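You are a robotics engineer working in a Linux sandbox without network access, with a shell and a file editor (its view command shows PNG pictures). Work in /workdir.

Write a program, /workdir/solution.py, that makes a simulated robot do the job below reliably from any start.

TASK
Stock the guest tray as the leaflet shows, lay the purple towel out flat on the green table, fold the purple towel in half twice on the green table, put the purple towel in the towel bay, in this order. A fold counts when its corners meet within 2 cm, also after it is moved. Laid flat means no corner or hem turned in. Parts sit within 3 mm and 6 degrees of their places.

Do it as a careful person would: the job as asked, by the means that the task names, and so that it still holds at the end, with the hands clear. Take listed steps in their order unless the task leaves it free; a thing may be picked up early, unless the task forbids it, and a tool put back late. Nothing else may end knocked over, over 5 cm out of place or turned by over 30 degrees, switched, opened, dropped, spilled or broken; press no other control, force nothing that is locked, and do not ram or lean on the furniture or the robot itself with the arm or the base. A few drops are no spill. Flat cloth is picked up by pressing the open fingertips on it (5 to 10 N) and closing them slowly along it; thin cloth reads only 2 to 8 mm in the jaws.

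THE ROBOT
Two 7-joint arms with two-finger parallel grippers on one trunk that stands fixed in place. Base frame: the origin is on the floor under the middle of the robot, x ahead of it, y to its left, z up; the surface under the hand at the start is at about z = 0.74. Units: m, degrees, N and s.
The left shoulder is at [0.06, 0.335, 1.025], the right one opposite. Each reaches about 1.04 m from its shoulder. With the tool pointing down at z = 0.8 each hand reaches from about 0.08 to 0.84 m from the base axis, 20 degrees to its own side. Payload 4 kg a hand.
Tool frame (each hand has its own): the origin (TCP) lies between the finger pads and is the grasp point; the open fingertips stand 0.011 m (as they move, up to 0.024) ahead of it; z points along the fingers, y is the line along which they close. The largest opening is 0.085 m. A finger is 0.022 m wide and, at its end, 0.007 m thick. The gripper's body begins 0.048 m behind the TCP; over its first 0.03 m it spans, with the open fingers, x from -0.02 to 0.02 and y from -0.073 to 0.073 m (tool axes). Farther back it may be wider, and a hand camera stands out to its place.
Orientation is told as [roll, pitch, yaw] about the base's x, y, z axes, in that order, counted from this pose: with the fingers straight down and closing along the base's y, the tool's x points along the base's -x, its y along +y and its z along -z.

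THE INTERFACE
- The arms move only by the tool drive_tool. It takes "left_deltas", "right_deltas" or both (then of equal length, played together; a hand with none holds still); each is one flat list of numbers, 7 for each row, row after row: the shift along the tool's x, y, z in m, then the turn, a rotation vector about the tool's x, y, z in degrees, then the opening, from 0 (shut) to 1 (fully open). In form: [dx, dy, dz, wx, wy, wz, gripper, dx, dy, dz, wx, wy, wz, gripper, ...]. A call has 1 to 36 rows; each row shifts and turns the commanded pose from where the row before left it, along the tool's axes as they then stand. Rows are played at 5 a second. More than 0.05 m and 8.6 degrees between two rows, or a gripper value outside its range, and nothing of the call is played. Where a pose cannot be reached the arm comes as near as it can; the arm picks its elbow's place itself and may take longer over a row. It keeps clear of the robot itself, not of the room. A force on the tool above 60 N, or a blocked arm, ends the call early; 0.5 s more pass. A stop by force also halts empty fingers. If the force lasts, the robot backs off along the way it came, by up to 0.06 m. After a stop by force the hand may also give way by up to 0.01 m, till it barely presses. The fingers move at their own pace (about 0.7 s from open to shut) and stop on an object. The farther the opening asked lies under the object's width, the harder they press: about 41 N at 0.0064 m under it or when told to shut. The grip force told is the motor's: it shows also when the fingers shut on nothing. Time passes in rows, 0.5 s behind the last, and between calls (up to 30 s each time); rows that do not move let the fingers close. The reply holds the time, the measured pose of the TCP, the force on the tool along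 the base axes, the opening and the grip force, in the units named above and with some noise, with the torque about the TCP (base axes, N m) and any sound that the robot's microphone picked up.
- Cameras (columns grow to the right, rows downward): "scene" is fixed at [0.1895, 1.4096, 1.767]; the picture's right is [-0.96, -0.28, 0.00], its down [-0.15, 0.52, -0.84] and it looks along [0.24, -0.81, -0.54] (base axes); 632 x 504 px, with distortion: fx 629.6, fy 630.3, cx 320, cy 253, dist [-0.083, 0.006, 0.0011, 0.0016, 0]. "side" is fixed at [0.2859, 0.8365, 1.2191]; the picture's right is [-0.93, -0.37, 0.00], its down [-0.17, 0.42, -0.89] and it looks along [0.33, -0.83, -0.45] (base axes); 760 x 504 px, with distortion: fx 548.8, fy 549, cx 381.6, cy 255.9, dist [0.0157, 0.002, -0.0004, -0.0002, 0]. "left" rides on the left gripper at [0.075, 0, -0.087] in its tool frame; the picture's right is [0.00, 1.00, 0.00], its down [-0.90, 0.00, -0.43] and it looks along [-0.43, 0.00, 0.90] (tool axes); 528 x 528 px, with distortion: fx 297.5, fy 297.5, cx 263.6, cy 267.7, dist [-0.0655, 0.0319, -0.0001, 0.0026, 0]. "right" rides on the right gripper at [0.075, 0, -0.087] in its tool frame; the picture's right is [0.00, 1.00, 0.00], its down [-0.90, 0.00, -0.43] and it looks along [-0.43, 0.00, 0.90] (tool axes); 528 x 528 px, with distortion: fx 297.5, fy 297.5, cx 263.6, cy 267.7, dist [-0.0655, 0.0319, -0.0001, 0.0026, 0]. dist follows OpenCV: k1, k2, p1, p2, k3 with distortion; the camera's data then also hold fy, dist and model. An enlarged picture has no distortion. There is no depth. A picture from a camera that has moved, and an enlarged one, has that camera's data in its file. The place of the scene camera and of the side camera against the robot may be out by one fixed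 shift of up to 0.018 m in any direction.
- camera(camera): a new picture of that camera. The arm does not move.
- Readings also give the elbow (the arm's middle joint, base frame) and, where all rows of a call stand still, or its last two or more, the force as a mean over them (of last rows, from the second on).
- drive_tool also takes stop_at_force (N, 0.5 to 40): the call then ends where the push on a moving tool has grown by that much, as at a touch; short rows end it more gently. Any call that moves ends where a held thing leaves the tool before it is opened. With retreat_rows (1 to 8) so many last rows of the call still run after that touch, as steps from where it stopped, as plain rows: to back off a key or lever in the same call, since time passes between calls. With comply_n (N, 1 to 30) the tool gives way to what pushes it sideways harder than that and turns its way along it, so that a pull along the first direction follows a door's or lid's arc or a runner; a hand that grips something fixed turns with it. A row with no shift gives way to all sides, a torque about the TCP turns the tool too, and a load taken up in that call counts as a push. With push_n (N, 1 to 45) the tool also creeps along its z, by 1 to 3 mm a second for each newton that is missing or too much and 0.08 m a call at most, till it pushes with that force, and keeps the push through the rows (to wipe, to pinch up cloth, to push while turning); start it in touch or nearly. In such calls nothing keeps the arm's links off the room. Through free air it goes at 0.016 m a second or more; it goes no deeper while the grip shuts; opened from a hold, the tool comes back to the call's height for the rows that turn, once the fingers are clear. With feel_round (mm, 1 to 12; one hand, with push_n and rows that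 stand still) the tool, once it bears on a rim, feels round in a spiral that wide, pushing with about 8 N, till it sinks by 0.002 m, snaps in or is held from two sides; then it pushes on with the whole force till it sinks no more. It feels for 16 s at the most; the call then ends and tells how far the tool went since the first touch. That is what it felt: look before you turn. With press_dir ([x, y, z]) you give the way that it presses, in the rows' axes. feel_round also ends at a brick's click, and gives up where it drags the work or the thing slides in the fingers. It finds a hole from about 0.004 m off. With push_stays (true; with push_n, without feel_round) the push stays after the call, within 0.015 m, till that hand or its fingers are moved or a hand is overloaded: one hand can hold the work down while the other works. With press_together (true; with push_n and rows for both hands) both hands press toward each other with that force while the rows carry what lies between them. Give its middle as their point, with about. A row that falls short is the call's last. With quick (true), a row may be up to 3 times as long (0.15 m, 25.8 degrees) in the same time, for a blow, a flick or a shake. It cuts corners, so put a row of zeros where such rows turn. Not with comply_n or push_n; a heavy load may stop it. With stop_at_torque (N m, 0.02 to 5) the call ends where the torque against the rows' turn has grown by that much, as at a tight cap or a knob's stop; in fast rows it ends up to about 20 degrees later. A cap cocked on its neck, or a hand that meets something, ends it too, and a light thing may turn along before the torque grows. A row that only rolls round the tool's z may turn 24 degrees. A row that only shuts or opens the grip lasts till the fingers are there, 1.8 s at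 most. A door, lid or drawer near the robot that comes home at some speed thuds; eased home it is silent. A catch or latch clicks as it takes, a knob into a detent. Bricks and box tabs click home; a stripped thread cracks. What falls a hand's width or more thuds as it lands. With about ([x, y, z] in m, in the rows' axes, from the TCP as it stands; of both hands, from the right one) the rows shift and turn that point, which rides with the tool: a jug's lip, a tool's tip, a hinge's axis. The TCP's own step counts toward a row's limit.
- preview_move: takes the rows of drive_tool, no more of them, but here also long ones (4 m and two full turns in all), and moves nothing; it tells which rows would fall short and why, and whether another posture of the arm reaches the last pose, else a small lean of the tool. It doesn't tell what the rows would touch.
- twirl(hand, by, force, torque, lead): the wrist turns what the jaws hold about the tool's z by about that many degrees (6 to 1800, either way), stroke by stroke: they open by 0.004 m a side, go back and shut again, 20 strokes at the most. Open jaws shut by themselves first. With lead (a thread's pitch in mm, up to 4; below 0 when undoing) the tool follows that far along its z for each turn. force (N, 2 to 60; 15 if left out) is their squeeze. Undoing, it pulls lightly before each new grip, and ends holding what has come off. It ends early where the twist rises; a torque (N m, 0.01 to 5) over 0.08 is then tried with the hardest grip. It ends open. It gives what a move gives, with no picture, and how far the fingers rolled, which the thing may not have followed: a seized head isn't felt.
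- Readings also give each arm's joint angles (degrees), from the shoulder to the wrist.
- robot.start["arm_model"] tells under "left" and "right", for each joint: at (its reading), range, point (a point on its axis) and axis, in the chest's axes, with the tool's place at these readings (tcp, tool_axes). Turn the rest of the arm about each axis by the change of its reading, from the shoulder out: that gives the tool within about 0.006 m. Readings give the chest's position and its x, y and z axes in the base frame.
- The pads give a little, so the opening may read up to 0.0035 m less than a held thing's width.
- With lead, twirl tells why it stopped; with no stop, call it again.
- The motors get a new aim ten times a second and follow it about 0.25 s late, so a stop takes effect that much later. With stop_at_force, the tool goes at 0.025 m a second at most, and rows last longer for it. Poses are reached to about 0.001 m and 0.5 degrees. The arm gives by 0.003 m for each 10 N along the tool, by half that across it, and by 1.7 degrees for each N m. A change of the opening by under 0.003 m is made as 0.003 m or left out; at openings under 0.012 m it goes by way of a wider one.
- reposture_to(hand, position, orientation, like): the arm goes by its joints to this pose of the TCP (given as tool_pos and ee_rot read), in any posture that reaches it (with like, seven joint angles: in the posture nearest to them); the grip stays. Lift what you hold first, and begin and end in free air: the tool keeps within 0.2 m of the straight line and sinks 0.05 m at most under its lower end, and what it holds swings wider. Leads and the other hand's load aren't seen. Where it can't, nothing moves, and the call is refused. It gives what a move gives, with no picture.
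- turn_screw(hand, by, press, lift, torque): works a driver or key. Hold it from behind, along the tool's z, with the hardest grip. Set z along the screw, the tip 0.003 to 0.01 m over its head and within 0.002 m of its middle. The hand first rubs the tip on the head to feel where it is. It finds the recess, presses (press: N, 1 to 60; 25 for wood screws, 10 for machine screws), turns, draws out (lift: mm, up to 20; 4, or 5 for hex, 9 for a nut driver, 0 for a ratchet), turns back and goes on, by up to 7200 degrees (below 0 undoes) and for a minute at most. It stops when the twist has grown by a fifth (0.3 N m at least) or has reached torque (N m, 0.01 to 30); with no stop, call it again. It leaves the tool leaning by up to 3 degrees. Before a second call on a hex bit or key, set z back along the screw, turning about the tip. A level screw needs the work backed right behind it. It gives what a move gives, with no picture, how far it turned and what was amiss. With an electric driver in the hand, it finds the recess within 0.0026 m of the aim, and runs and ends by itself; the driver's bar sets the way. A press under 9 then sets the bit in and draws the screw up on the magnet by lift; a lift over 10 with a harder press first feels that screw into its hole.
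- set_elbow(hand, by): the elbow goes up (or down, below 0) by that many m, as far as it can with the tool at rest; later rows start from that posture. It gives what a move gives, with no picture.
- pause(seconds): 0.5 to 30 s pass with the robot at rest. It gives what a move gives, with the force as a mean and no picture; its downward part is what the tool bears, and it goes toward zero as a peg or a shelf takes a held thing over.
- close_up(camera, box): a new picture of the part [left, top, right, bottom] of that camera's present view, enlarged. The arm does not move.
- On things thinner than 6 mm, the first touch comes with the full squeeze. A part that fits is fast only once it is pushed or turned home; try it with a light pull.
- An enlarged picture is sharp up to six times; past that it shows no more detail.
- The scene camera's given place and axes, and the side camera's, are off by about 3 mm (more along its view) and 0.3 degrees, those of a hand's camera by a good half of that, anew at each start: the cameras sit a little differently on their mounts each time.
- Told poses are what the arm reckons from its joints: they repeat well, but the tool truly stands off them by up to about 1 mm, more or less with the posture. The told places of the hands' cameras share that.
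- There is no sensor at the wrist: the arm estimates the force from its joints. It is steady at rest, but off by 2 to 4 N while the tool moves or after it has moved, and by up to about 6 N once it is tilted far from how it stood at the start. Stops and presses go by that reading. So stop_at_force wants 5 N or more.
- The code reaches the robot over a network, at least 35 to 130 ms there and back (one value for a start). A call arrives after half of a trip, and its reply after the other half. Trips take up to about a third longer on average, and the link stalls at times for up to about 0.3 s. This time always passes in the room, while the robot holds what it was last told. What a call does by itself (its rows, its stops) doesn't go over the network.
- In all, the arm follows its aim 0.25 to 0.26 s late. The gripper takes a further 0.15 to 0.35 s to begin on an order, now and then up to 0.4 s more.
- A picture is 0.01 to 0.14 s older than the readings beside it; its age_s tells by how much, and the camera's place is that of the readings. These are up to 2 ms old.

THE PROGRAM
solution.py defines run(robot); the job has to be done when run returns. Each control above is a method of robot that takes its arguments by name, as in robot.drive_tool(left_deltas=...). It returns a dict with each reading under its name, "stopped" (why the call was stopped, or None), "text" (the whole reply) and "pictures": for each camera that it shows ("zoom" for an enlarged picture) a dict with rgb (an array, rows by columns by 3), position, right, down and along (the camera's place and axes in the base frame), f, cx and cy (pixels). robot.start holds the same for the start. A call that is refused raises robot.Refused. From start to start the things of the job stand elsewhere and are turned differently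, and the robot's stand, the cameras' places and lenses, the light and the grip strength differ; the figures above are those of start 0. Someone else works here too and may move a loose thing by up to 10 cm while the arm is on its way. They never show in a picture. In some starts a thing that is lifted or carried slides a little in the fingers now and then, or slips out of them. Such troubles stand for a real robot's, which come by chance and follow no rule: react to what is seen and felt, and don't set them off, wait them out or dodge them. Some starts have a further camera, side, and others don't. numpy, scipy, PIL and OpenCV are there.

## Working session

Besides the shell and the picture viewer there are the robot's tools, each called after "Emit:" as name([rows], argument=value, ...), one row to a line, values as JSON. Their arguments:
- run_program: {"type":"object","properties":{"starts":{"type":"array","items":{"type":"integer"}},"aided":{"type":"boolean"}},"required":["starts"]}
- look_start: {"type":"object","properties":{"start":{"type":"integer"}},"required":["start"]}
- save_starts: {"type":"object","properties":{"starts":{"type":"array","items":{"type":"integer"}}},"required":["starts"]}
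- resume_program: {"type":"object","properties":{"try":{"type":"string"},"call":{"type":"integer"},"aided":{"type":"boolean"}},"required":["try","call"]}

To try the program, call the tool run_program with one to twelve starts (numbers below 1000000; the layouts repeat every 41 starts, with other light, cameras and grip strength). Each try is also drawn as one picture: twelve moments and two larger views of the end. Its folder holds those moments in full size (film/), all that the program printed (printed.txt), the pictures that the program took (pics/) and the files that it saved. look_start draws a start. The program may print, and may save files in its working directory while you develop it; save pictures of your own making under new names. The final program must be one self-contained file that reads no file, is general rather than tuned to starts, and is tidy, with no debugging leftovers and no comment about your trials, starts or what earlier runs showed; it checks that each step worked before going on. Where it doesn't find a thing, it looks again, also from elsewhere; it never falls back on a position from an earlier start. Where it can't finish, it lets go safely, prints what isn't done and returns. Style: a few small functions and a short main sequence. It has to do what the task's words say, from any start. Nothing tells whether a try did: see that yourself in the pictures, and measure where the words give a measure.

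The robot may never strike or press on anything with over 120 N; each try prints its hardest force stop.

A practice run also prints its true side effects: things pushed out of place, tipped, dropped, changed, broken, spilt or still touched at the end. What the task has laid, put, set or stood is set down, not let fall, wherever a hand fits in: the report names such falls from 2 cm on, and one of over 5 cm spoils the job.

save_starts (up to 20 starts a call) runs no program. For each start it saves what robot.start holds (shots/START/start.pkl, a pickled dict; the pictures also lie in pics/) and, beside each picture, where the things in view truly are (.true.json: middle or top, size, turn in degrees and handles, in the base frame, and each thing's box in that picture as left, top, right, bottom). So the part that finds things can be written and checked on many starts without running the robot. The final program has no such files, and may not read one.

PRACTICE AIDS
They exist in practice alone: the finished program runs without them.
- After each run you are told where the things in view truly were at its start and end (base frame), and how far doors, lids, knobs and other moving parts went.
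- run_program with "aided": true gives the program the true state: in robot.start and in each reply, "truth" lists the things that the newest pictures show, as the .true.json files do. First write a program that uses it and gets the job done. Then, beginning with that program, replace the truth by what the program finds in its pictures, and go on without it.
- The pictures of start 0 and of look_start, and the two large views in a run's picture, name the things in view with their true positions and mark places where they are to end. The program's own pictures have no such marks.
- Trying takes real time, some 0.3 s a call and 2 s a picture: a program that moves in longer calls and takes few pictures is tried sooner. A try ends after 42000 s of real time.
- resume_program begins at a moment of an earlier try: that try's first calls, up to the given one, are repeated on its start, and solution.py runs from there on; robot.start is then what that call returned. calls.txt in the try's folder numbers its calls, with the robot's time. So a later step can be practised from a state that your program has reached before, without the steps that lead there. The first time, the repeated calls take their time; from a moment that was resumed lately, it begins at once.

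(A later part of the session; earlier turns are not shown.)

Emit:
run_program(starts=[616,617,619,620,623,627,629,634,636,638,642,650], aided=true)

```text
start 616: the program ran to its end; ended at 162 s after 73 calls; force stops 0; side effects: none; picture: runs/080_start616/film.png
truly, at the start (base frame, m): guest tray middle [0.641, -0.495, 0.753], turned 103.0 degrees; green rinsing cup middle [0.298, 0.28, 0.781], turned -123.0 degrees; green cup lid middle [0.416, 0.291, 0.761], turned -88.0 degrees; shampoo bottle middle [0.59, 0.182, 0.79], turned -88.0 degrees; body wash bottle middle [0.52, 0.179, 0.79], turned -88.0 degrees; white soap dish middle [0.368, 0.175, 0.756], turned 95.0 degrees; yellow soap bar middle [0.44, 0.192, 0.759], turned -88.0 degrees; toothbrush box middle [0.591, 0.317, 0.827], turned -88.0 degrees; toothbrush box middle [0.593, 0.257, 0.827], turned -88.0 degrees; purple towel middle [0.511, -0.099, 0.754], its own corners [[0.647, 0.015, 0.743], [0.403, 0.078, 0.744], [0.388, -0.213, 0.743], [0.583, -0.277, 0.758]], 63% lying open; green table top [0.67, -0.1, 0.74], turned -90.0 degrees; towel bay top [0.709, -0.48, 0.745], turned 103.0 degrees; grey parts board middle [0.473, 0.238, 0.753], turned -88.0 degrees
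truly, at the end (base frame, m): guest tray middle [0.641, -0.495, 0.753], turned 103.0 degrees; green rinsing cup middle [0.298, 0.28, 0.781], turned -123.0 degrees; green cup lid middle [0.416, 0.291, 0.761], turned -88.0 degrees; shampoo bottle middle [0.59, 0.182, 0.79], turned -88.0 degrees; body wash bottle middle [0.52, 0.179, 0.79], turned -88.0 degrees; white soap dish middle [0.368, 0.175, 0.756], turned 95.0 degrees; yellow soap bar middle [0.44, 0.192, 0.759], turned -88.0 degrees; toothbrush box middle [0.591, 0.317, 0.827], turned -88.0 degrees; toothbrush box middle [0.593, 0.257, 0.827], turned -88.0 degrees; purple towel middle [0.711, -0.484, 0.757], its own corners [[0.644, -0.573, 0.758], [0.64, -0.567, 0.766], [0.644, -0.565, 0.748], [0.645, -0.567, 0.753]], 26% lying open; green table top [0.67, -0.1, 0.74], turned -90.0 degrees; towel bay top [0.709, -0.48, 0.745], turned 103.0 degrees; grey parts board middle [0.473, 0.238, 0.753], turned -88.0 degrees

start 617: the program ran to its end; ended at 158 s after 76 calls; force stops 0; side effects: none; picture: runs/080_start617/film.png
truly, at the start (base frame, m): guest tray middle [0.523, -0.495, 0.753], turned -97.0 degrees; green rinsing cup middle [0.317, 0.295, 0.784], turned -155.0 degrees; green cup lid middle [0.405, 0.251, 0.761], turned -93.0 degrees; shampoo bottle middle [0.569, 0.128, 0.79], turned -93.0 degrees; body wash bottle middle [0.499, 0.132, 0.79], turned -93.0 degrees; white soap dish middle [0.34, 0.154, 0.756], turned -93.0 degrees; yellow soap bar middle [0.42, 0.15, 0.759], turned -93.0 degrees; toothbrush box middle [0.58, 0.263, 0.827], turned -93.0 degrees; toothbrush box middle [0.578, 0.203, 0.827], turned -93.0 degrees; purple towel middle [0.531,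 -0.154, 0.754], its own corners [[0.681, -0.061, 0.743], [0.449, 0.036, 0.744], [0.393, -0.25, 0.743], [0.577, -0.341, 0.758]], 63% lying open; green table top [0.67, -0.15, 0.74], turned -90.0 degrees; towel bay top [0.453, -0.487, 0.745], turned -97.0 degrees; grey parts board middle [0.457, 0.194, 0.753], turned -93.0 degrees; leaflet middle [0.827, -0.117, 0.873], turned -83.0 degrees
truly, at the end (base frame, m): guest tray middle [0.523, -0.495, 0.753], turned -97.0 degrees; green rinsing cup middle [0.317, 0.295, 0.784], turned -155.0 degrees; green cup lid middle [0.405, 0.251, 0.761], turned -93.0 degrees; shampoo bottle middle [0.569, 0.128, 0.79], turned -93.0 degrees; body wash bottle middle [0.499, 0.132, 0.79], turned -93.0 degrees; white soap dish middle [0.34, 0.154, 0.756], turned -93.0 degrees; yellow soap bar middle [0.42, 0.15, 0.759], turned -93.0 degrees; toothbrush box middle [0.58, 0.263, 0.827], turned -93.0 degrees; toothbrush box middle [0.578, 0.203, 0.827], turned -93.0 degrees; purple towel middle [0.45, -0.482, 0.757], its own corners [[0.36, -0.547, 0.759], [0.366, -0.54, 0.77], [0.363, -0.545, 0.748], [0.36, -0.544, 0.754]], 26% lying open; green table top [0.67, -0.15, 0.74], turned -90.0 degrees; towel bay top [0.453, -0.487, 0.745], turned -97.0 degrees; grey parts board middle [0.457, 0.194, 0.753], turned -93.0 degrees

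start 619: the program ran to its end; ended at 129 s after 67 calls; force stops 0; side effects: none; picture: runs/080_start619/film.png
truly, at the start (base frame, m): guest tray middle [0.621, -0.445, 0.753], turned -69.0 degrees; green rinsing cup middle [0.562, 0.339, 0.784], turned -90.0 degrees; green cup lid middle [0.472, 0.338, 0.761], turned -90.0 degrees; shampoo bottle middle [0.642, 0.224, 0.79], turned -90.0 degrees; body wash bottle middle [0.572, 0.224, 0.79], turned -90.0 degrees; white soap dish middle [0.364, 0.195, 0.754], turned -160.0 degrees; yellow soap bar middle [0.492, 0.238, 0.759], turned -90.0 degrees; toothbrush box middle [0.647, 0.359, 0.827], turned -90.0 degrees; toothbrush box middle [0.647, 0.299, 0.827], turned -90.0 degrees; purple towel middle [0.604, -0.063, 0.754], its own corners [[0.746, 0.042, 0.743], [0.507, 0.121, 0.744], [0.474, -0.17, 0.743], [0.664, -0.246, 0.758]], 63% lying open; green table top [0.72, -0.05, 0.74], turned -90.0 degrees; towel bay top [0.556, -0.47, 0.745], turned -69.0 degrees; grey parts board middle [0.527, 0.283, 0.753], turned -90.0 degrees; leaflet middle [0.856, -0.02, 0.873], turned -86.0 degrees
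truly, at the end (base frame, m): guest tray middle [0.621, -0.445, 0.753], turned -69.0 degrees; green rinsing cup middle [0.562, 0.339, 0.784], turned -90.0 degrees; green cup lid middle [0.472, 0.338, 0.761], turned -90.0 degrees; shampoo bottle middle [0.642, 0.224, 0.79], turned -90.0 degrees; body wash bottle middle [0.572, 0.224, 0.79], turned -90.0 degrees; white soap dish middle [0.364, 0.195, 0.754], turned -160.0 degrees; yellow soap bar middle [0.492, 0.238, 0.759], turned -90.0 degrees; toothbrush box middle [0.647, 0.359, 0.827], turned -90.0 degrees; toothbrush box middle [0.647, 0.299, 0.827], turned -90.0 degrees; purple towel middle [0.557, -0.469, 0.759], its own corners [[0.498, -0.559, 0.759], [0.5, -0.554, 0.766], [0.507, -0.564, 0.748], [0.504, -0.568, 0.754]], 27% lying open; green table top [0.72, -0.05, 0.74], turned -90.0 degrees; towel bay top [0.556, -0.47, 0.745], turned -69.0 degrees; grey parts board middle [0.527, 0.283, 0.753], turned -90.0 degrees
truly, parts that move: brown carton back bottom flap turns from 90 (shut) to 0 (open) degrees: 0 at the start, 0 to 0 on the way, 0 at the end; brown carton right bottom flap turns from 90 (shut) to 0 (open) degrees: -0 at the start, -0 to -0 on the way, -0 at the end; brown carton front bottom flap turns from 90 (shut) to 0 (open) degrees: 0 at the start, 0 to 0 on the way, 0 at the end; brown carton left bottom flap turns from 90 (shut) to 0 (open) degrees: 0 at the start, 0 to 0 on the way, 0 at the end

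start 620: the program ran to its end; ended at 126 s after 64 calls; force stops 0; side effects: none; picture: runs/080_start620/film.png
truly, at the start (base frame, m): guest tray middle [0.641, -0.515, 0.753], turned 14.0 degrees; green rinsing cup middle [0.568, 0.348, 0.784], turned -94.0 degrees; green cup lid middle [0.478, 0.354, 0.761], turned -94.0 degrees; shampoo bottle middle [0.639, 0.227, 0.79], turned -94.0 degrees; body wash bottle middle [0.569, 0.232, 0.79], turned -94.0 degrees; white soap dish middle [0.376, 0.197, 0.755], turned 112.0 degrees; yellow soap bar middle [0.491, 0.253, 0.759], turned -94.0 degrees; toothbrush box middle [0.654, 0.361, 0.827], turned -94.0 degrees; toothbrush box middle [0.65, 0.302, 0.827], turned -94.0 degrees; purple towel middle [0.581, -0.081, 0.754], its own corners [[0.712, 0.039, 0.743], [0.466, 0.093, 0.744], [0.463, -0.199, 0.743], [0.659, -0.256, 0.758]], 63% lying open; green table top [0.72, -0.05, 0.74], turned -90.0 degrees; towel bay top [0.659, -0.583, 0.745], turned 14.0 degrees; grey parts board middle [0.529, 0.296, 0.753], turned -94.0 degrees
truly, at the end (base frame, m): guest tray middle [0.641, -0.515, 0.753], turned 14.0 degrees; green rinsing cup middle [0.568, 0.348, 0.784], turned -94.0 degrees; green cup lid middle [0.478, 0.354, 0.761], turned -94.0 degrees; shampoo bottle middle [0.639, 0.227, 0.79], turned -94.0 degrees; body wash bottle middle [0.569, 0.232, 0.79], turned -94.0 degrees; white soap dish middle [0.376, 0.197, 0.755], turned 112.0 degrees; yellow soap bar middle [0.491, 0.253, 0.759], turned -94.0 degrees; toothbrush box middle [0.654, 0.361, 0.827], turned -94.0 degrees; toothbrush box middle [0.65, 0.302, 0.827], turned -94.0 degrees; purple towel middle [0.656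, -0.588, 0.76], its own corners [[0.596, -0.679, 0.758], [0.595, -0.675, 0.766], [0.603, -0.678, 0.748], [0.601, -0.683, 0.754]], 26% lying open; green table top [0.72, -0.05, 0.74], turned -90.0 degrees; towel bay top [0.659, -0.583, 0.745], turned 14.0 degrees; grey parts board middle [0.529, 0.296, 0.753], turned -94.0 degrees
truly, parts that move: brown carton back bottom flap turns from 90 (shut) to 0 (open) degrees: 0 at the start, 0 to 0 on the way, 0 at the end; brown carton right bottom flap turns from 90 (shut) to 0 (open) degrees: -0 at the start, -0 to -0 on the way, -0 at the end; brown carton front bottom flap turns from 90 (shut) to 0 (open) degrees: 0 at the start, 0 to 0 on the way, 0 at the end; brown carton left bottom flap turns from 90 (shut) to 0 (open) degrees: 0 at the start, 0 to 0 on the way, 0 at the end

start 623: the program ran to its end; ended at 134 s after 67 calls; force stops 0; side effects: none; picture: runs/080_start623/film.png
truly, at the start (base frame, m): guest tray middle [0.615, -0.453, 0.753], turned -64.0 degrees; green rinsing cup middle [0.542, 0.354, 0.784], turned -84.0 degrees; green cup lid middle [0.364, 0.344, 0.761], turned -94.0 degrees; shampoo bottle middle [0.634, 0.249, 0.79], turned -84.0 degrees; body wash bottle middle [0.564, 0.241, 0.79], turned -84.0 degrees; white soap dish middle [0.399, 0.264, 0.756], turned -7.0 degrees; yellow soap bar middle [0.483, 0.247, 0.759], turned -84.0 degrees; toothbrush box middle [0.624, 0.383, 0.827], turned -84.0 degrees; toothbrush box middle [0.63, 0.324, 0.827], turned -84.0 degrees; purple towel middle [0.608, -0.025, 0.754], its own corners [[0.738, 0.095, 0.743], [0.493, 0.148, 0.744], [0.49, -0.144, 0.743], [0.687, -0.2, 0.758]], 63% lying open; green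 table top [0.72, -0.05, 0.74], turned -90.0 degrees; towel bay top [0.552, -0.484, 0.745], turned -64.0 degrees; grey parts board middle [0.513, 0.296, 0.753], turned -84.0 degrees; leaflet middle [0.855, 0.059, 0.873], turned -105.0 degrees
truly, at the end (base frame, m): guest tray middle [0.615, -0.453, 0.753], turned -64.0 degrees; green rinsing cup middle [0.542, 0.354, 0.784], turned -84.0 degrees; green cup lid middle [0.364, 0.344, 0.761], turned -94.0 degrees; shampoo bottle middle [0.634, 0.249, 0.79], turned -84.0 degrees; body wash bottle middle [0.564, 0.241, 0.79], turned -84.0 degrees; white soap dish middle [0.399, 0.264, 0.756], turned -7.0 degrees; yellow soap bar middle [0.483, 0.247, 0.759], turned -84.0 degrees; toothbrush box middle [0.624, 0.383, 0.827], turned -84.0 degrees; toothbrush box middle [0.63, 0.324, 0.827], turned -84.0 degrees; purple towel middle [0.549, -0.482, 0.76], its own corners [[0.506, -0.581, 0.758], [0.511, -0.577, 0.765], [0.514, -0.583, 0.748], [0.521, -0.588, 0.754]], 27% lying open; green table top [0.72, -0.05, 0.74], turned -90.0 degrees; towel bay top [0.552, -0.484, 0.745], turned -64.0 degrees; grey parts board middle [0.513, 0.296, 0.753], turned -84.0 degrees

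start 627: the program ran to its end; ended at 152 s after 73 calls; force stops 0; side effects: none; picture: runs/080_start627/film.png
truly, at the start (base frame, m): guest tray middle [0.674, -0.57, 0.753], turned -46.0 degrees; green rinsing cup middle [0.428, 0.313, 0.784], turned 43.0 degrees; green cup lid middle [0.508, 0.303, 0.761], turned -99.0 degrees; shampoo bottle middle [0.658, 0.163, 0.79], turned -99.0 degrees; body wash bottle middle [0.589, 0.174, 0.79], turned -99.0 degrees; white soap dish middle [0.433, 0.214, 0.756], turned -99.0 degrees; yellow soap bar middle [0.513, 0.201, 0.759], turned -99.0 degrees; toothbrush box middle [0.684, 0.295, 0.827], turned -99.0 degrees; toothbrush box middle [0.675, 0.236, 0.827], turned -99.0 degrees; purple towel middle [0.6, -0.078, 0.754], its own corners [[0.735, 0.035, 0.743], [0.492, 0.099, 0.744], [0.477, -0.192, 0.743], [0.671, -0.256, 0.758]], 62% lying open; green table top [0.77, -0.1, 0.74], turned -90.0 degrees; towel bay top [0.624, -0.619, 0.745], turned -46.0 degrees; grey parts board middle [0.554, 0.24, 0.753], turned -99.0 degrees
truly, at the end (base frame, m): guest tray middle [0.674, -0.57, 0.753], turned -46.0 degrees; green rinsing cup middle [0.428, 0.313, 0.784], turned 43.0 degrees; green cup lid middle [0.508, 0.303, 0.761], turned -99.0 degrees; shampoo bottle middle [0.658, 0.163, 0.79], turned -99.0 degrees; body wash bottle middle [0.589, 0.174, 0.79], turned -99.0 degrees; white soap dish middle [0.433, 0.214, 0.756], turned -99.0 degrees; yellow soap bar middle [0.513, 0.201, 0.759], turned -99.0 degrees; toothbrush box middle [0.684, 0.295, 0.827], turned -99.0 degrees; toothbrush box middle [0.675, 0.236, 0.827], turned -99.0 degrees; purple towel middle [0.621, -0.62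, 0.757], its own corners [[0.616, -0.729, 0.759], [0.606, -0.722, 0.767], [0.621, -0.726, 0.748], [0.616, -0.727, 0.753]], 27% lying open; green table top [0.77, -0.1, 0.74], turned -90.0 degrees; towel bay top [0.624, -0.619, 0.745], turned -46.0 degrees; grey parts board middle [0.554, 0.24, 0.753], turned -99.0 degrees
truly, parts that move: brown carton back bottom flap turns from 90 (shut) to 0 (open) degrees: 0 at the start, 0 to 0 on the way, 0 at the end; brown carton front bottom flap turns from 90 (shut) to 0 (open) degrees: 0 at the start, 0 to 0 on the way, 0 at the end; brown carton right bottom flap turns from 90 (shut) to 0 (open) degrees: -0 at the start, -0 to -0 on the way, -0 at the end; brown carton left bottom flap turns from 90 (shut) to 0 (open) degrees: 0 at the start, 0 to 0 on the way, 0 at the end

start 629: the program ran to its end; ended at 154 s after 76 calls; force stops 0; side effects: none; picture: runs/080_start629/film.png
truly, at the start (base frame, m): guest tray middle [0.658, -0.42, 0.753], turned -7.0 degrees; green rinsing cup middle [0.595, 0.429, 0.784], turned -94.0 degrees; green cup lid middle [0.506, 0.435, 0.761], turned -94.0 degrees; shampoo bottle middle [0.423, 0.468, 0.79], turned -126.0 degrees; body wash bottle middle [0.597, 0.313, 0.79], turned -94.0 degrees; white soap dish middle [0.412, 0.344, 0.756], turned -172.0 degrees; yellow soap bar middle [0.518, 0.334, 0.759], turned -94.0 degrees; toothbrush box middle [0.682, 0.443, 0.827], turned -94.0 degrees; toothbrush box middle [0.677, 0.383, 0.827], turned -94.0 degrees; purple towel middle [0.626, 0.078, 0.754], its own corners [[0.759, 0.194, 0.743], [0.515, 0.253, 0.744], [0.505, -0.038, 0.743], [0.7, -0.099, 0.758]], 63% lying open; green table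 top [0.77, 0.05, 0.74], turned -90.0 degrees; towel bay top [0.649, -0.489, 0.745], turned -7.0 degrees; grey parts board middle [0.556, 0.377, 0.753], turned -94.0 degrees
truly, at the end (base frame, m): guest tray middle [0.658, -0.42, 0.753], turned -7.0 degrees; green rinsing cup middle [0.595, 0.429, 0.784], turned -94.0 degrees; green cup lid middle [0.506, 0.435, 0.761], turned -94.0 degrees; shampoo bottle middle [0.423, 0.468, 0.79], turned -126.0 degrees; body wash bottle middle [0.597, 0.313, 0.79], turned -94.0 degrees; white soap dish middle [0.412, 0.344, 0.756], turned -172.0 degrees; yellow soap bar middle [0.518, 0.334, 0.759], turned -94.0 degrees; toothbrush box middle [0.682, 0.443, 0.827], turned -94.0 degrees; toothbrush box middle [0.677, 0.383, 0.827], turned -94.0 degrees; purple towel middle [0.644, -0.487, 0.76], its own corners [[0.556, -0.55, 0.757], [0.557, -0.545, 0.765], [0.561, -0.558, 0.748], [0.567, -0.553, 0.753]], 26% lying open; green table top [0.77, 0.05, 0.74], turned -90.0 degrees; towel bay top [0.649, -0.489, 0.745], turned -7.0 degrees; grey parts board middle [0.556, 0.377, 0.753], turned -94.0 degrees
truly, parts that move: brown carton back bottom flap turns from 90 (shut) to 0 (open) degrees: 0 at the start, 0 to 0 on the way, 0 at the end; brown carton front bottom flap turns from 90 (shut) to 0 (open) degrees: 0 at the start, 0 to 0 on the way, 0 at the end; brown carton right bottom flap turns from 90 (shut) to 0 (open) degrees: -0 at the start, -0 to -0 on the way, -0 at the end

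start 634: the program ran to its end; ended at 150 s after 73 calls; force stops 0; side effects: none; picture: runs/080_start634/film.png
truly, at the start (base frame, m): guest tray middle [0.534, -0.403, 0.753], turned -90.0 degrees; green rinsing cup middle [0.569, 0.312, 0.784], turned -100.0 degrees; green cup lid middle [0.48, 0.328, 0.761], turned -100.0 degrees; shampoo bottle middle [0.39, 0.343, 0.79], turned 48.0 degrees; body wash bottle middle [0.559, 0.197, 0.79], turned -100.0 degrees; white soap dish middle [0.357, 0.247, 0.754], turned -65.0 degrees; yellow soap bar middle [0.483, 0.226, 0.759], turned -100.0 degrees; toothbrush box middle [0.656, 0.318, 0.827], turned -100.0 degrees; toothbrush box middle [0.646, 0.259, 0.827], turned -100.0 degrees; purple towel middle [0.532, -0.053, 0.754], its own corners [[0.672, 0.054, 0.743], [0.433, 0.129, 0.744], [0.404, -0.162, 0.743], [0.595, -0.235, 0.758]], 63% lying open; green table top [0.72, -0.05, 0.74], turned -90.0 degrees; towel bay top [0.464, -0.403, 0.745], turned -90.0 degrees; grey parts board middle [0.525, 0.264, 0.753], turned -100.0 degrees; leaflet middle [0.865, -0.122, 0.873], turned -84.0 degrees
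truly, at the end (base frame, m): guest tray middle [0.534, -0.403, 0.753], turned -90.0 degrees; green rinsing cup middle [0.569, 0.312, 0.784], turned -100.0 degrees; green cup lid middle [0.48, 0.328, 0.761], turned -100.0 degrees; shampoo bottle middle [0.39, 0.343, 0.79], turned 48.0 degrees; body wash bottle middle [0.559, 0.197, 0.79], turned -100.0 degrees; white soap dish middle [0.357, 0.247, 0.754], turned -65.0 degrees; yellow soap bar middle [0.483, 0.226, 0.759], turned -100.0 degrees; toothbrush box middle [0.656, 0.318, 0.827], turned -100.0 degrees; toothbrush box middle [0.646, 0.259, 0.827], turned -100.0 degrees; purple towel middle [0.457, -0.403, 0.758], its own corners [[0.384, -0.486, 0.758], [0.385, -0.479, 0.767], [0.387, -0.479, 0.748], [0.386, -0.486, 0.753]], 26% lying open; green table top [0.72, -0.05, 0.74], turned -90.0 degrees; towel bay top [0.464, -0.403, 0.745], turned -90.0 degrees; grey parts board middle [0.525, 0.264, 0.753], turned -100.0 degrees
truly, parts that move: brown carton back bottom flap turns from 90 (shut) to 0 (open) degrees: 0 at the start, 0 to 0 on the way, 0 at the end; brown carton front bottom flap turns from 90 (shut) to 0 (open) degrees: 0 at the start, 0 to 0 on the way, 0 at the end; brown carton left bottom flap turns from 90 (shut) to 0 (open) degrees: 0 at the start, 0 to 0 on the way, 0 at the end

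start 636: the program ran to its end; ended at 128 s after 64 calls; force stops 0; side effects: none; picture: runs/080_start636/film.png
truly, at the start (base frame, m): guest tray middle [0.656, -0.427, 0.753], turned -40.0 degrees; green rinsing cup middle [0.609, 0.399, 0.784], turned -94.0 degrees; green cup lid middle [0.519, 0.405, 0.761], turned -94.0 degrees; shampoo bottle middle [0.441, 0.27, 0.79], turned 14.0 degrees; body wash bottle middle [0.454, 0.411, 0.79], turned 168.0 degrees; white soap dish middle [0.404, 0.348, 0.754], turned 180.0 degrees; yellow soap bar middle [0.533, 0.304, 0.759], turned -94.0 degrees; toothbrush box middle [0.695, 0.414, 0.827], turned -94.0 degrees; toothbrush box middle [0.692, 0.354, 0.827], turned -94.0 degrees; purple towel middle [0.626, 0.025, 0.754], its own corners [[0.754, 0.147, 0.743], [0.508, 0.196, 0.744], [0.51, -0.095, 0.743], [0.707, -0.148, 0.758]], 63% lying open; green table top [0.77, 0.0, 0.74], turned -90.0 degrees; towel bay top [0.611, -0.48, 0.745], turned -40.0 degrees; grey parts board middle [0.571, 0.346, 0.753], turned -94.0 degrees
truly, at the end (base frame, m): guest tray middle [0.656, -0.427, 0.753], turned -40.0 degrees; green rinsing cup middle [0.609, 0.399, 0.784], turned -94.0 degrees; green cup lid middle [0.519, 0.405, 0.761], turned -94.0 degrees; shampoo bottle middle [0.441, 0.27, 0.79], turned 14.0 degrees; body wash bottle middle [0.454, 0.411, 0.79], turned 168.0 degrees; white soap dish middle [0.404, 0.348, 0.754], turned 180.0 degrees; yellow soap bar middle [0.533, 0.304, 0.759], turned -94.0 degrees; toothbrush box middle [0.695, 0.414, 0.827], turned -94.0 degrees; toothbrush box middle [0.692, 0.354, 0.827], turned -94.0 degrees; purple towel middle [0.613, -0.486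, 0.759], its own corners [[0.614, -0.59, 0.759], [0.61, -0.587, 0.766], [0.625, -0.591, 0.748], [0.628, -0.596, 0.754]], 27% lying open; green table top [0.77, 0.0, 0.74], turned -90.0 degrees; towel bay top [0.611, -0.48, 0.745], turned -40.0 degrees; grey parts board middle [0.571, 0.346, 0.753], turned -94.0 degrees

start 638: the program ran to its end; ended at 170 s after 73 calls; force stops 0; side effects: none; picture: runs/080_start638/film.png
truly, at the start (base frame, m): guest tray middle [0.605, -0.347, 0.753], turned -34.0 degrees; green rinsing cup middle [0.607, 0.427, 0.784], turned -101.0 degrees; green cup lid middle [0.519, 0.444, 0.761], turned -101.0 degrees; shampoo bottle middle [0.664, 0.299, 0.79], turned -101.0 degrees; body wash bottle middle [0.595, 0.312, 0.79], turned -101.0 degrees; white soap dish middle [0.436, 0.337, 0.756], turned -126.0 degrees; yellow soap bar middle [0.416, 0.45, 0.758], turned 105.0 degrees; toothbrush box middle [0.694, 0.431, 0.827], turned -101.0 degrees; toothbrush box middle [0.683, 0.372, 0.827], turned -101.0 degrees; purple towel middle [0.578, 0.075, 0.754], its own corners [[0.721, 0.178, 0.743], [0.483, 0.259, 0.744], [0.447, -0.03, 0.743], [0.636, -0.108, 0.758]], 63% lying open; green table top [0.77, 0.05, 0.74], turned -90.0 degrees; towel bay top [0.566, -0.405, 0.745], turned -34.0 degrees
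truly, at the end (base frame, m): guest tray middle [0.605, -0.347, 0.753], turned -34.0 degrees; green rinsing cup middle [0.607, 0.427, 0.784], turned -101.0 degrees; green cup lid middle [0.519, 0.444, 0.761], turned -101.0 degrees; shampoo bottle middle [0.664, 0.299, 0.79], turned -101.0 degrees; body wash bottle middle [0.595, 0.312, 0.79], turned -101.0 degrees; white soap dish middle [0.436, 0.337, 0.756], turned -126.0 degrees; yellow soap bar middle [0.416, 0.45, 0.758], turned 105.0 degrees; toothbrush box middle [0.694, 0.431, 0.827], turned -101.0 degrees; toothbrush box middle [0.683, 0.372, 0.827], turned -101.0 degrees; purple towel middle [0.565, -0.4, 0.759], its own corners [[0.459, -0.425, 0.759], [0.467, -0.429, 0.765], [0.463, -0.427, 0.748], [0.459, -0.43, 0.754]], 26% lying open; green table top [0.77, 0.05, 0.74], turned -90.0 degrees; towel bay top [0.566, -0.405, 0.745], turned -34.0 degrees; grey parts board middle [0.562, 0.38, 0.753], turned -101.0 degrees
truly, parts that move: brown carton back bottom flap turns from 90 (shut) to 0 (open) degrees: 0 at the start, 0 to 0 on the way, 0 at the end; brown carton front bottom flap turns from 90 (shut) to 0 (open) degrees: 0 at the start, 0 to 0 on the way, 0 at the end; brown carton right bottom flap turns from 90 (shut) to 0 (open) degrees: -0 at the start, -0 to -0 on the way, -0 at the end; brown carton left bottom flap turns from 90 (shut) to 0 (open) degrees: 0 at the start, 0 to 0 on the way, 0 at the end

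start 642: the program ran to its end; ended at 162 s after 76 calls; force stops 0; side effects: none; picture: runs/080_start642/film.png
truly, at the start (base frame, m): guest tray middle [0.469, -0.39, 0.753], turned -104.0 degrees; green rinsing cup middle [0.283, 0.397, 0.784], turned 32.0 degrees; green cup lid middle [0.365, 0.355, 0.761], turned -90.0 degrees; shampoo bottle middle [0.535, 0.24, 0.79], turned -90.0 degrees; body wash bottle middle [0.465, 0.24, 0.79], turned -90.0 degrees; white soap dish middle [0.278, 0.238, 0.756], turned -40.0 degrees; yellow soap bar middle [0.385, 0.255, 0.759], turned -90.0 degrees; toothbrush box middle [0.54, 0.375, 0.827], turned -90.0 degrees; toothbrush box middle [0.54, 0.315, 0.827], turned -90.0 degrees; purple towel middle [0.461, -0.049, 0.754], its own corners [[0.597, 0.065, 0.743], [0.353, 0.128, 0.744], [0.338, -0.163, 0.743], [0.533, -0.227, 0.758]], 63% lying open; green table top [0.62, -0.05, 0.74], turned -90.0 degrees; towel bay top [0.401, -0.374, 0.745], turned -104.0 degrees; grey parts board middle [0.42, 0.3, 0.753], turned -90.0 degrees; leaflet middle [0.798, -0.14, 0.873], turned -85.0 degrees
truly, at the end (base frame, m): guest tray middle [0.469, -0.39, 0.753], turned -104.0 degrees; green rinsing cup middle [0.283, 0.397, 0.784], turned 32.0 degrees; green cup lid middle [0.365, 0.355, 0.761], turned -90.0 degrees; shampoo bottle middle [0.535, 0.24, 0.79], turned -90.0 degrees; body wash bottle middle [0.465, 0.24, 0.79], turned -90.0 degrees; white soap dish middle [0.278, 0.238, 0.756], turned -40.0 degrees; yellow soap bar middle [0.385, 0.255, 0.759], turned -90.0 degrees; toothbrush box middle [0.54, 0.375, 0.827], turned -90.0 degrees; toothbrush box middle [0.54, 0.315, 0.827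], turned -90.0 degrees; purple towel middle [0.398, -0.377, 0.757], its own corners [[0.299, -0.427, 0.757], [0.304, -0.425, 0.768], [0.308, -0.429, 0.748], [0.304, -0.432, 0.753]], 27% lying open; green table top [0.62, -0.05, 0.74], turned -90.0 degrees; towel bay top [0.401, -0.374, 0.745], turned -104.0 degrees; grey parts board middle [0.42, 0.3, 0.753], turned -90.0 degrees

start 650: the program ran to its end; ended at 152 s after 73 calls; force stops 0; side effects: none; picture: runs/080_start650/film.png
truly, at the start (base frame, m): guest tray middle [0.745, -0.462, 0.753], turned 106.0 degrees; green rinsing cup middle [0.412, 0.356, 0.784], turned -70.0 degrees; green cup lid middle [0.499, 0.355, 0.761], turned -87.0 degrees; shampoo bottle middle [0.675, 0.248, 0.79], turned -87.0 degrees; body wash bottle middle [0.605, 0.245, 0.79], turned -87.0 degrees; white soap dish middle [0.434, 0.249, 0.756], turned 37.0 degrees; yellow soap bar middle [0.524, 0.256, 0.759], turned -87.0 degrees; toothbrush box middle [0.673, 0.383, 0.827], turned -87.0 degrees; toothbrush box middle [0.676, 0.323, 0.827], turned -87.0 degrees; purple towel middle [0.568, -0.036, 0.754], its own corners [[0.662, 0.114, 0.743], [0.411, 0.1, 0.744], [0.486, -0.182, 0.743], [0.69, -0.184, 0.758]], 63% lying open; green table top [0.77, -0.05, 0.74], turned -90.0 degrees; towel bay top [0.812, -0.442, 0.745], turned 106.0 degrees; grey parts board middle [0.557, 0.303, 0.753], turned -87.0 degrees; dried plum tin middle [0.463, -0.24, 0.561], turned -90.0 degrees
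truly, at the end (base frame, m): guest tray middle [0.745, -0.462, 0.753], turned 106.0 degrees; green rinsing cup middle [0.412, 0.356, 0.784], turned -70.0 degrees; green cup lid middle [0.499, 0.355, 0.761], turned -87.0 degrees; shampoo bottle middle [0.675, 0.248, 0.79], turned -87.0 degrees; body wash bottle middle [0.605, 0.245, 0.79], turned -87.0 degrees; white soap dish middle [0.434, 0.249, 0.756], turned 37.0 degrees; yellow soap bar middle [0.524, 0.256, 0.759], turned -87.0 degrees; toothbrush box middle [0.673, 0.383, 0.827], turned -87.0 degrees; toothbrush box middle [0.676, 0.323, 0.827], turned -87.0 degrees; purple towel middle [0.809, -0.444, 0.76], its own corners [[0.751, -0.533, 0.757], [0.752, -0.526, 0.768], [0.765, -0.542, 0.748], [0.766, -0.544, 0.754]], 26% lying open; green table top [0.77, -0.05, 0.74], turned -90.0 degrees; towel bay top [0.812, -0.442, 0.745], turned 106.0 degrees; grey parts board middle [0.557, 0.303, 0.753], turned -87.0 degrees
truly, parts that move: brown carton back bottom flap turns from 90 (shut) to 0 (open) degrees: 0 at the start, 0 to 0 on the way, 0 at the end; brown carton right bottom flap turns from 90 (shut) to 0 (open) degrees: -0 at the start, -0 to -0 on the way, -0 at the end; brown carton front bottom flap turns from 90 (shut) to 0 (open) degrees: 0 at the start, 0 to 0 on the way, 0 at the end; brown carton left bottom flap turns from 90 (shut) to 0 (open) degrees: 0 at the start, 0 to 0 on the way, 0 at the end; brown carton left wall turns from 90 (shut) to 0 (open) degrees: 2 at the start, 2 to 2 on the way, 2 at the end; brown carton back wall turns from 90 (shut) to 0 (open) degrees: 178 at the start, 178 to 178 on the way, 178 at the end
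```

```bash
cd /workdir/dev && python3 tx.py 080 && python3 f1.py 080 | tail -4 && python3 g2.py 080 | head -16; python3 st2.py 080
```

```text
080_616 d2 T0 l1  AB,DC  -3, 10  -2, -5 | aim  -2,  4 | ABD   4,  7   5, -1   2, -6 zB 21 [13 13] | bay   2,  8   4,  1   0,  2 zB 21 [ 7  7] 
080_617 d2 T0 l1  AB,DC  -2, 11   2, -6 | aim  -2,  5 | ABD   7,  4  -3, -2   6, -6 zB 25 [11 11] | bay   3,  2  -3, -5   3, -1 zB 25 [ 9  9] 
080_619 d1 T0 l1  AB,DC   5, 15   2, -5 | aim  -6,  7 | ABD   6, -6  -1, -6   6, -5 zB 21 [ 7  8] | bay   6, -8   2,-12   4,  2 zB 21 [12 14] 
080_620 d1 T0 l1  AB,DC  -1, 15   3, -2 | aim   0,  7 | ABD   8, -4   5, -2   5, -1 zB 21 [ 5  8] | bay   7, -1   7, -5   3,  4 zB 21 [ 8 10] 
080_623 d1 T0 l1  AB,DC   2, 16  -2, -2 | aim  -6,  7 | ABD   5, -3  -2, -1   1, -1 zB 21 [ 7  7] | bay   6, -6   0, -7  -4,  8 zB 20 [16 16] 
080_627 d2 T0 r1  AB,DC  -2,  8   4,-10 | aim   2,  1 | ABD   9,  0   5, -8   6,-10 zB 23 [11 11] | bay   6, -2   7,-14   4, -3 zB 22 [15 15] 
080_629 d2 T0 l1  AB,DC  -3, 15  -8, -7 | aim  -2,  4 | ABD   3, -1   3, -4  -5, -7 zB 22 [10 10] | bay   6, -8   5,-13  -6, -5 zB 20 [13 13] 
080_634 d2 T0 l1  AB,DC   5, 15   2, -5 | aim  -4,  2 | ABD   7, -1   2, -3   4, -4 zB 21 [ 5  7] | bay   3,  7   2,  0   1,  7 zB 22 [ 7  7] 
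080_636 d1 T0 l1  AB,DC  -1, 18   0, -3 | aim  -2,  8 | ABD   4, -5   0, -3   4, -4 zB 21 [ 5  6] | bay   6, -9   6,-14   2,  5 zB 21 [15 20] 
080_638 d2 T0 l1  AB,DC   5, 14   1, -5 | aim  -6,  2 | ABD   5, -4  -2, -2   4, -5 zB 22 [ 7  7] | bay   4,  0  -4,  0   2,  5 zB 20 [ 8  8] 
080_642 d2 T0 r1  AB,DC   1, 11   3, -5 | aim  -1,  3 | ABD   7,  7   0,  2   5, -5 zB 23 [12 12] | bay   9,  0   5, -3   3,  4 zB 23 [ 7  9] 
080_650 d2 T0 l1  AB,DC  -1, 12  -3, -4 | aim  -3,  2 | ABD   6, -3   1, -9   0, -3 zB 24 [ 9  9] | bay  10,-13   7,-19   0,  2 zB 23 [20 22] 
mean        13.3   0.3   1.6   0.8  -0.3   0.6  -2.4  -1.5   4.7  -1.9 313.8 314.1 310.1   0.1   1.7   0.9  42.6  13.8 -43.7  -4.9   0.2 358.1 121.8
sd           2.8   3.0   1.1   1.2   1.1   0.6   0.8   1.3   0.6   9.0   3.5   1.1   3.0   1.8   0.5   0.8   0.8   1.6   0.9   2.1   3.3  48.1  51.4
c inset     1.00  0.42 -0.50  0.39  0.05  0.18 -0.29  0.12  0.49  0.53 -0.62  0.13 -0.70  0.59 -0.67 -0.52 -0.18  0.71  0.18  0.66 -0.29  0.34  0.49
c over      0.42  1.00 -0.46 -0.07  0.77  0.66 -0.51 -0.43 -0.13  0.18 -0.21  0.31 -0.16  0.49 -0.24 -0.24  0.32  0.60  0.07  0.28  0.33 -0.03  0.29
name     h  w   inset DC | pinch: in A B, z A B | edge-A edge-B | turned (rel tips) A B z A B | final rel. tips A B | rel C: A B | tips-C
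080_650  l  8.1  12  -4 |  12   6 z  31   3 |   9  -3 |  15 -35 z  58  25 |  43  37 |  -3  -9 |  46
080_619  l  8.1  15  -5 |  11   9 z  29   3 |   9  -6 |  14 -35 z  55  26 |  37  38 |  -6  -6 |  44
080_627  r  7.2   8 -10 |  20  10 z  34   5 |   4  -4 |  14 -33 z  59  29 |  48  40 |   0  -8 |  48
080_629  l  8.4  15  -7 |  17   7 z  38   3 |  11  -4 |  13 -35 z  57  27 |  44  41 |  -1  -4 |  45
080_620  l  8.1  15  -2 |  16  12 z  29   3 |  10  -5 |  17 -37 z  53  26 |  40  42 |  -4  -2 |  44
080_636  l  8.3  18  -3 |  15  10 z  30   3 |  11  -7 |  14 -36 z  58  25 |  40  42 |  -5  -3 |  45
080_638  l  6.8  14  -5 |   8   8 z  20   3 |  13  -1 |  18 -37 z  48  28 |  41  43 |  -4  -2 |  45
080_623  l  8.4  16  -2 |  12   8 z  31   3 |   9  -7 |  12 -38 z  59  26 |  41  43 |  -3  -1 |  44
080_634  l  8.5  15  -5 |  11   7 z  35   3 |  13  -2 |  11 -38 z  58  29 |  46  44 |  -1  -3 |  47
080_616  l  8.0  10  -5 |   8  10 z  27   3 |   6  -3 |  12 -30 z  60  27 |  52  44 |   7  -1 |  45
080_617  l  7.2  11  -6 |  16  11 z  37   3 |   4  -7 |  14 -37 z  63  27 |  51  45 |   4  -2 |  47
080_642  r  6.7  11  -5 |  14   7 z  40   3 |   7  -4 |  19 -32 z  63  27 |  51  46 |   7   2 |  44
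          w inset    DC    eA    eB    tA    tB    fA    fB     A     B  tips draws  left
mean   7.82 13.29 -4.91  8.74 -4.55 14.35 -35.27 44.51 42.04 -0.74 -3.21 45.25  1.67  0.83
sd     0.63  2.78  2.11  2.86  1.87  2.37  2.33  4.76  2.56  4.39  2.96  1.34  0.47  0.37
name       fold A B D (open) | lat A B D | n bite w  win | pinched: moved in A B C D, z A B C D | lifted z-zB A C D | change A B D (open), lat
080_650   -3  -9  -3 |   6   1   0 | 1 12.9 11.2 |  41  58  34  27 z  53  68  12  23 | -12 -51 -40 | -10 -10   5 lat   4   6   0 [20 22]
080_629   -1  -4  -7 |   3   3  -5 | 1 12.3 11.2 |  38  54  30  33 z  33  65   3  22 | -30 -62 -41 |  -7  -9   2 lat   3   2  -1 [13 13]
080_636   -5  -3  -4 |   4   0   4 | 1 11.9 11.2 |  31  46  34  26 z  51  68  14  25 | -15 -54 -42 |  -4 -11   9 lat   2   6  -2 [15 20]
080_642    7   2  -5 |   7   0   5 | 1 12.7 11.5 |  38  47  39  31 z  29  67  14  28 | -38 -55 -41 |  -7  -5   9 lat   2   5  -2 [7 9]
080_627    0  -8 -10 |   9   5   7 | 1 12.7 11.6 |  42  42  32  24 z  37  65   8  27 | -29 -59 -39 |  -2  -6   7 lat  -3   2  -2 [15 15]
080_619   -6  -6  -5 |   6  -1   6 | 1 11.5 10.9 |  34  47  39  29 z  56  68  16  24 |  -8 -54 -43 |  -2  -6   8 lat   0   4  -2 [12 14]
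080_617    4  -2  -6 |   7  -3   6 | 1 13.2 12.0 |  38  52  35  29 z  34  67  14  28 | -33 -56 -39 |  -2  -3   5 lat  -4   0  -3 [9 9]
080_623   -3  -1  -1 |   5  -2   1 | 1 14.0 10.9 |  37  60  31  27 z  54  69  12  18 | -13 -54 -47 |  -3  -6   9 lat   1   2  -5 [16 16]
080_620   -3  -2  -1 |   8   5   5 | 1 12.7 11.5 |  31  56  38  34 z  34  67  12  27 | -30 -54 -36 |   2  -4   5 lat  -1   2  -2 [8 10]
080_616    7  -1  -6 |   4   5   2 | 1 13.6 12.4 |  38  39  37  32 z  29  63  13  29 | -33 -53 -34 |   1   2   8 lat  -2  -1  -3 [7 7]
080_638   -4  -2  -5 |   5  -2   4 | 1 12.3 11.2 |  40  56  43  39 z  37  67  15  30 | -32 -56 -39 |   4   2   9 lat  -1  -3  -2 [8 8]
080_634   -1  -3  -4 |   7   2   4 | 1 13.1 11.5 |  39  49  42  37 z  33  64  10  26 | -31 -56 -38 |   8   3  11 lat  -4   0  -3 [7 7]
```

```bash
cd /workdir; ls; cat build.sh; wc -l src/*.py; ls runs | tail -15
```

```text
build.sh
dev
final_044.py
final_056.py
final_072.py
pics
runs
shots
solution.py
src
src_034
src_035
src_036
src_037
src_040
src_041
src_042
src_044
src_050
src_052
src_056
src_062
src_067
src_071
src_072
start0
view
#!/bin/bash
# dev build: all sources; "./build.sh final" strips the dev lines and files
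cd /workdir
if [ "$1" = final ]; then cat $(ls src/*.py | grep -v '/y_') | grep -v '#dev$' > solution.py; else cat src/*.py > solution.py; fi
python3 -c "import solution" && wc -l solution.py
   108 src/a_geometry.py
   158 src/b_motion.py
   112 src/c_shapes.py
   350 src/d_vision.py
   235 src/e_scene.py
   259 src/f_planning.py
   352 src/g_parts.py
   435 src/h_towel.py
    69 src/y_dev.py
    29 src/y_trial.py
     6 src/y_var.py
    66 src/z_main.py
  2179 total
077_start614
078_start609
079_start553
080_start616
080_start617
080_start619
080_start620
080_start623
080_start627
080_start629
080_start634
080_start636
080_start638
080_start642
080_start650
```

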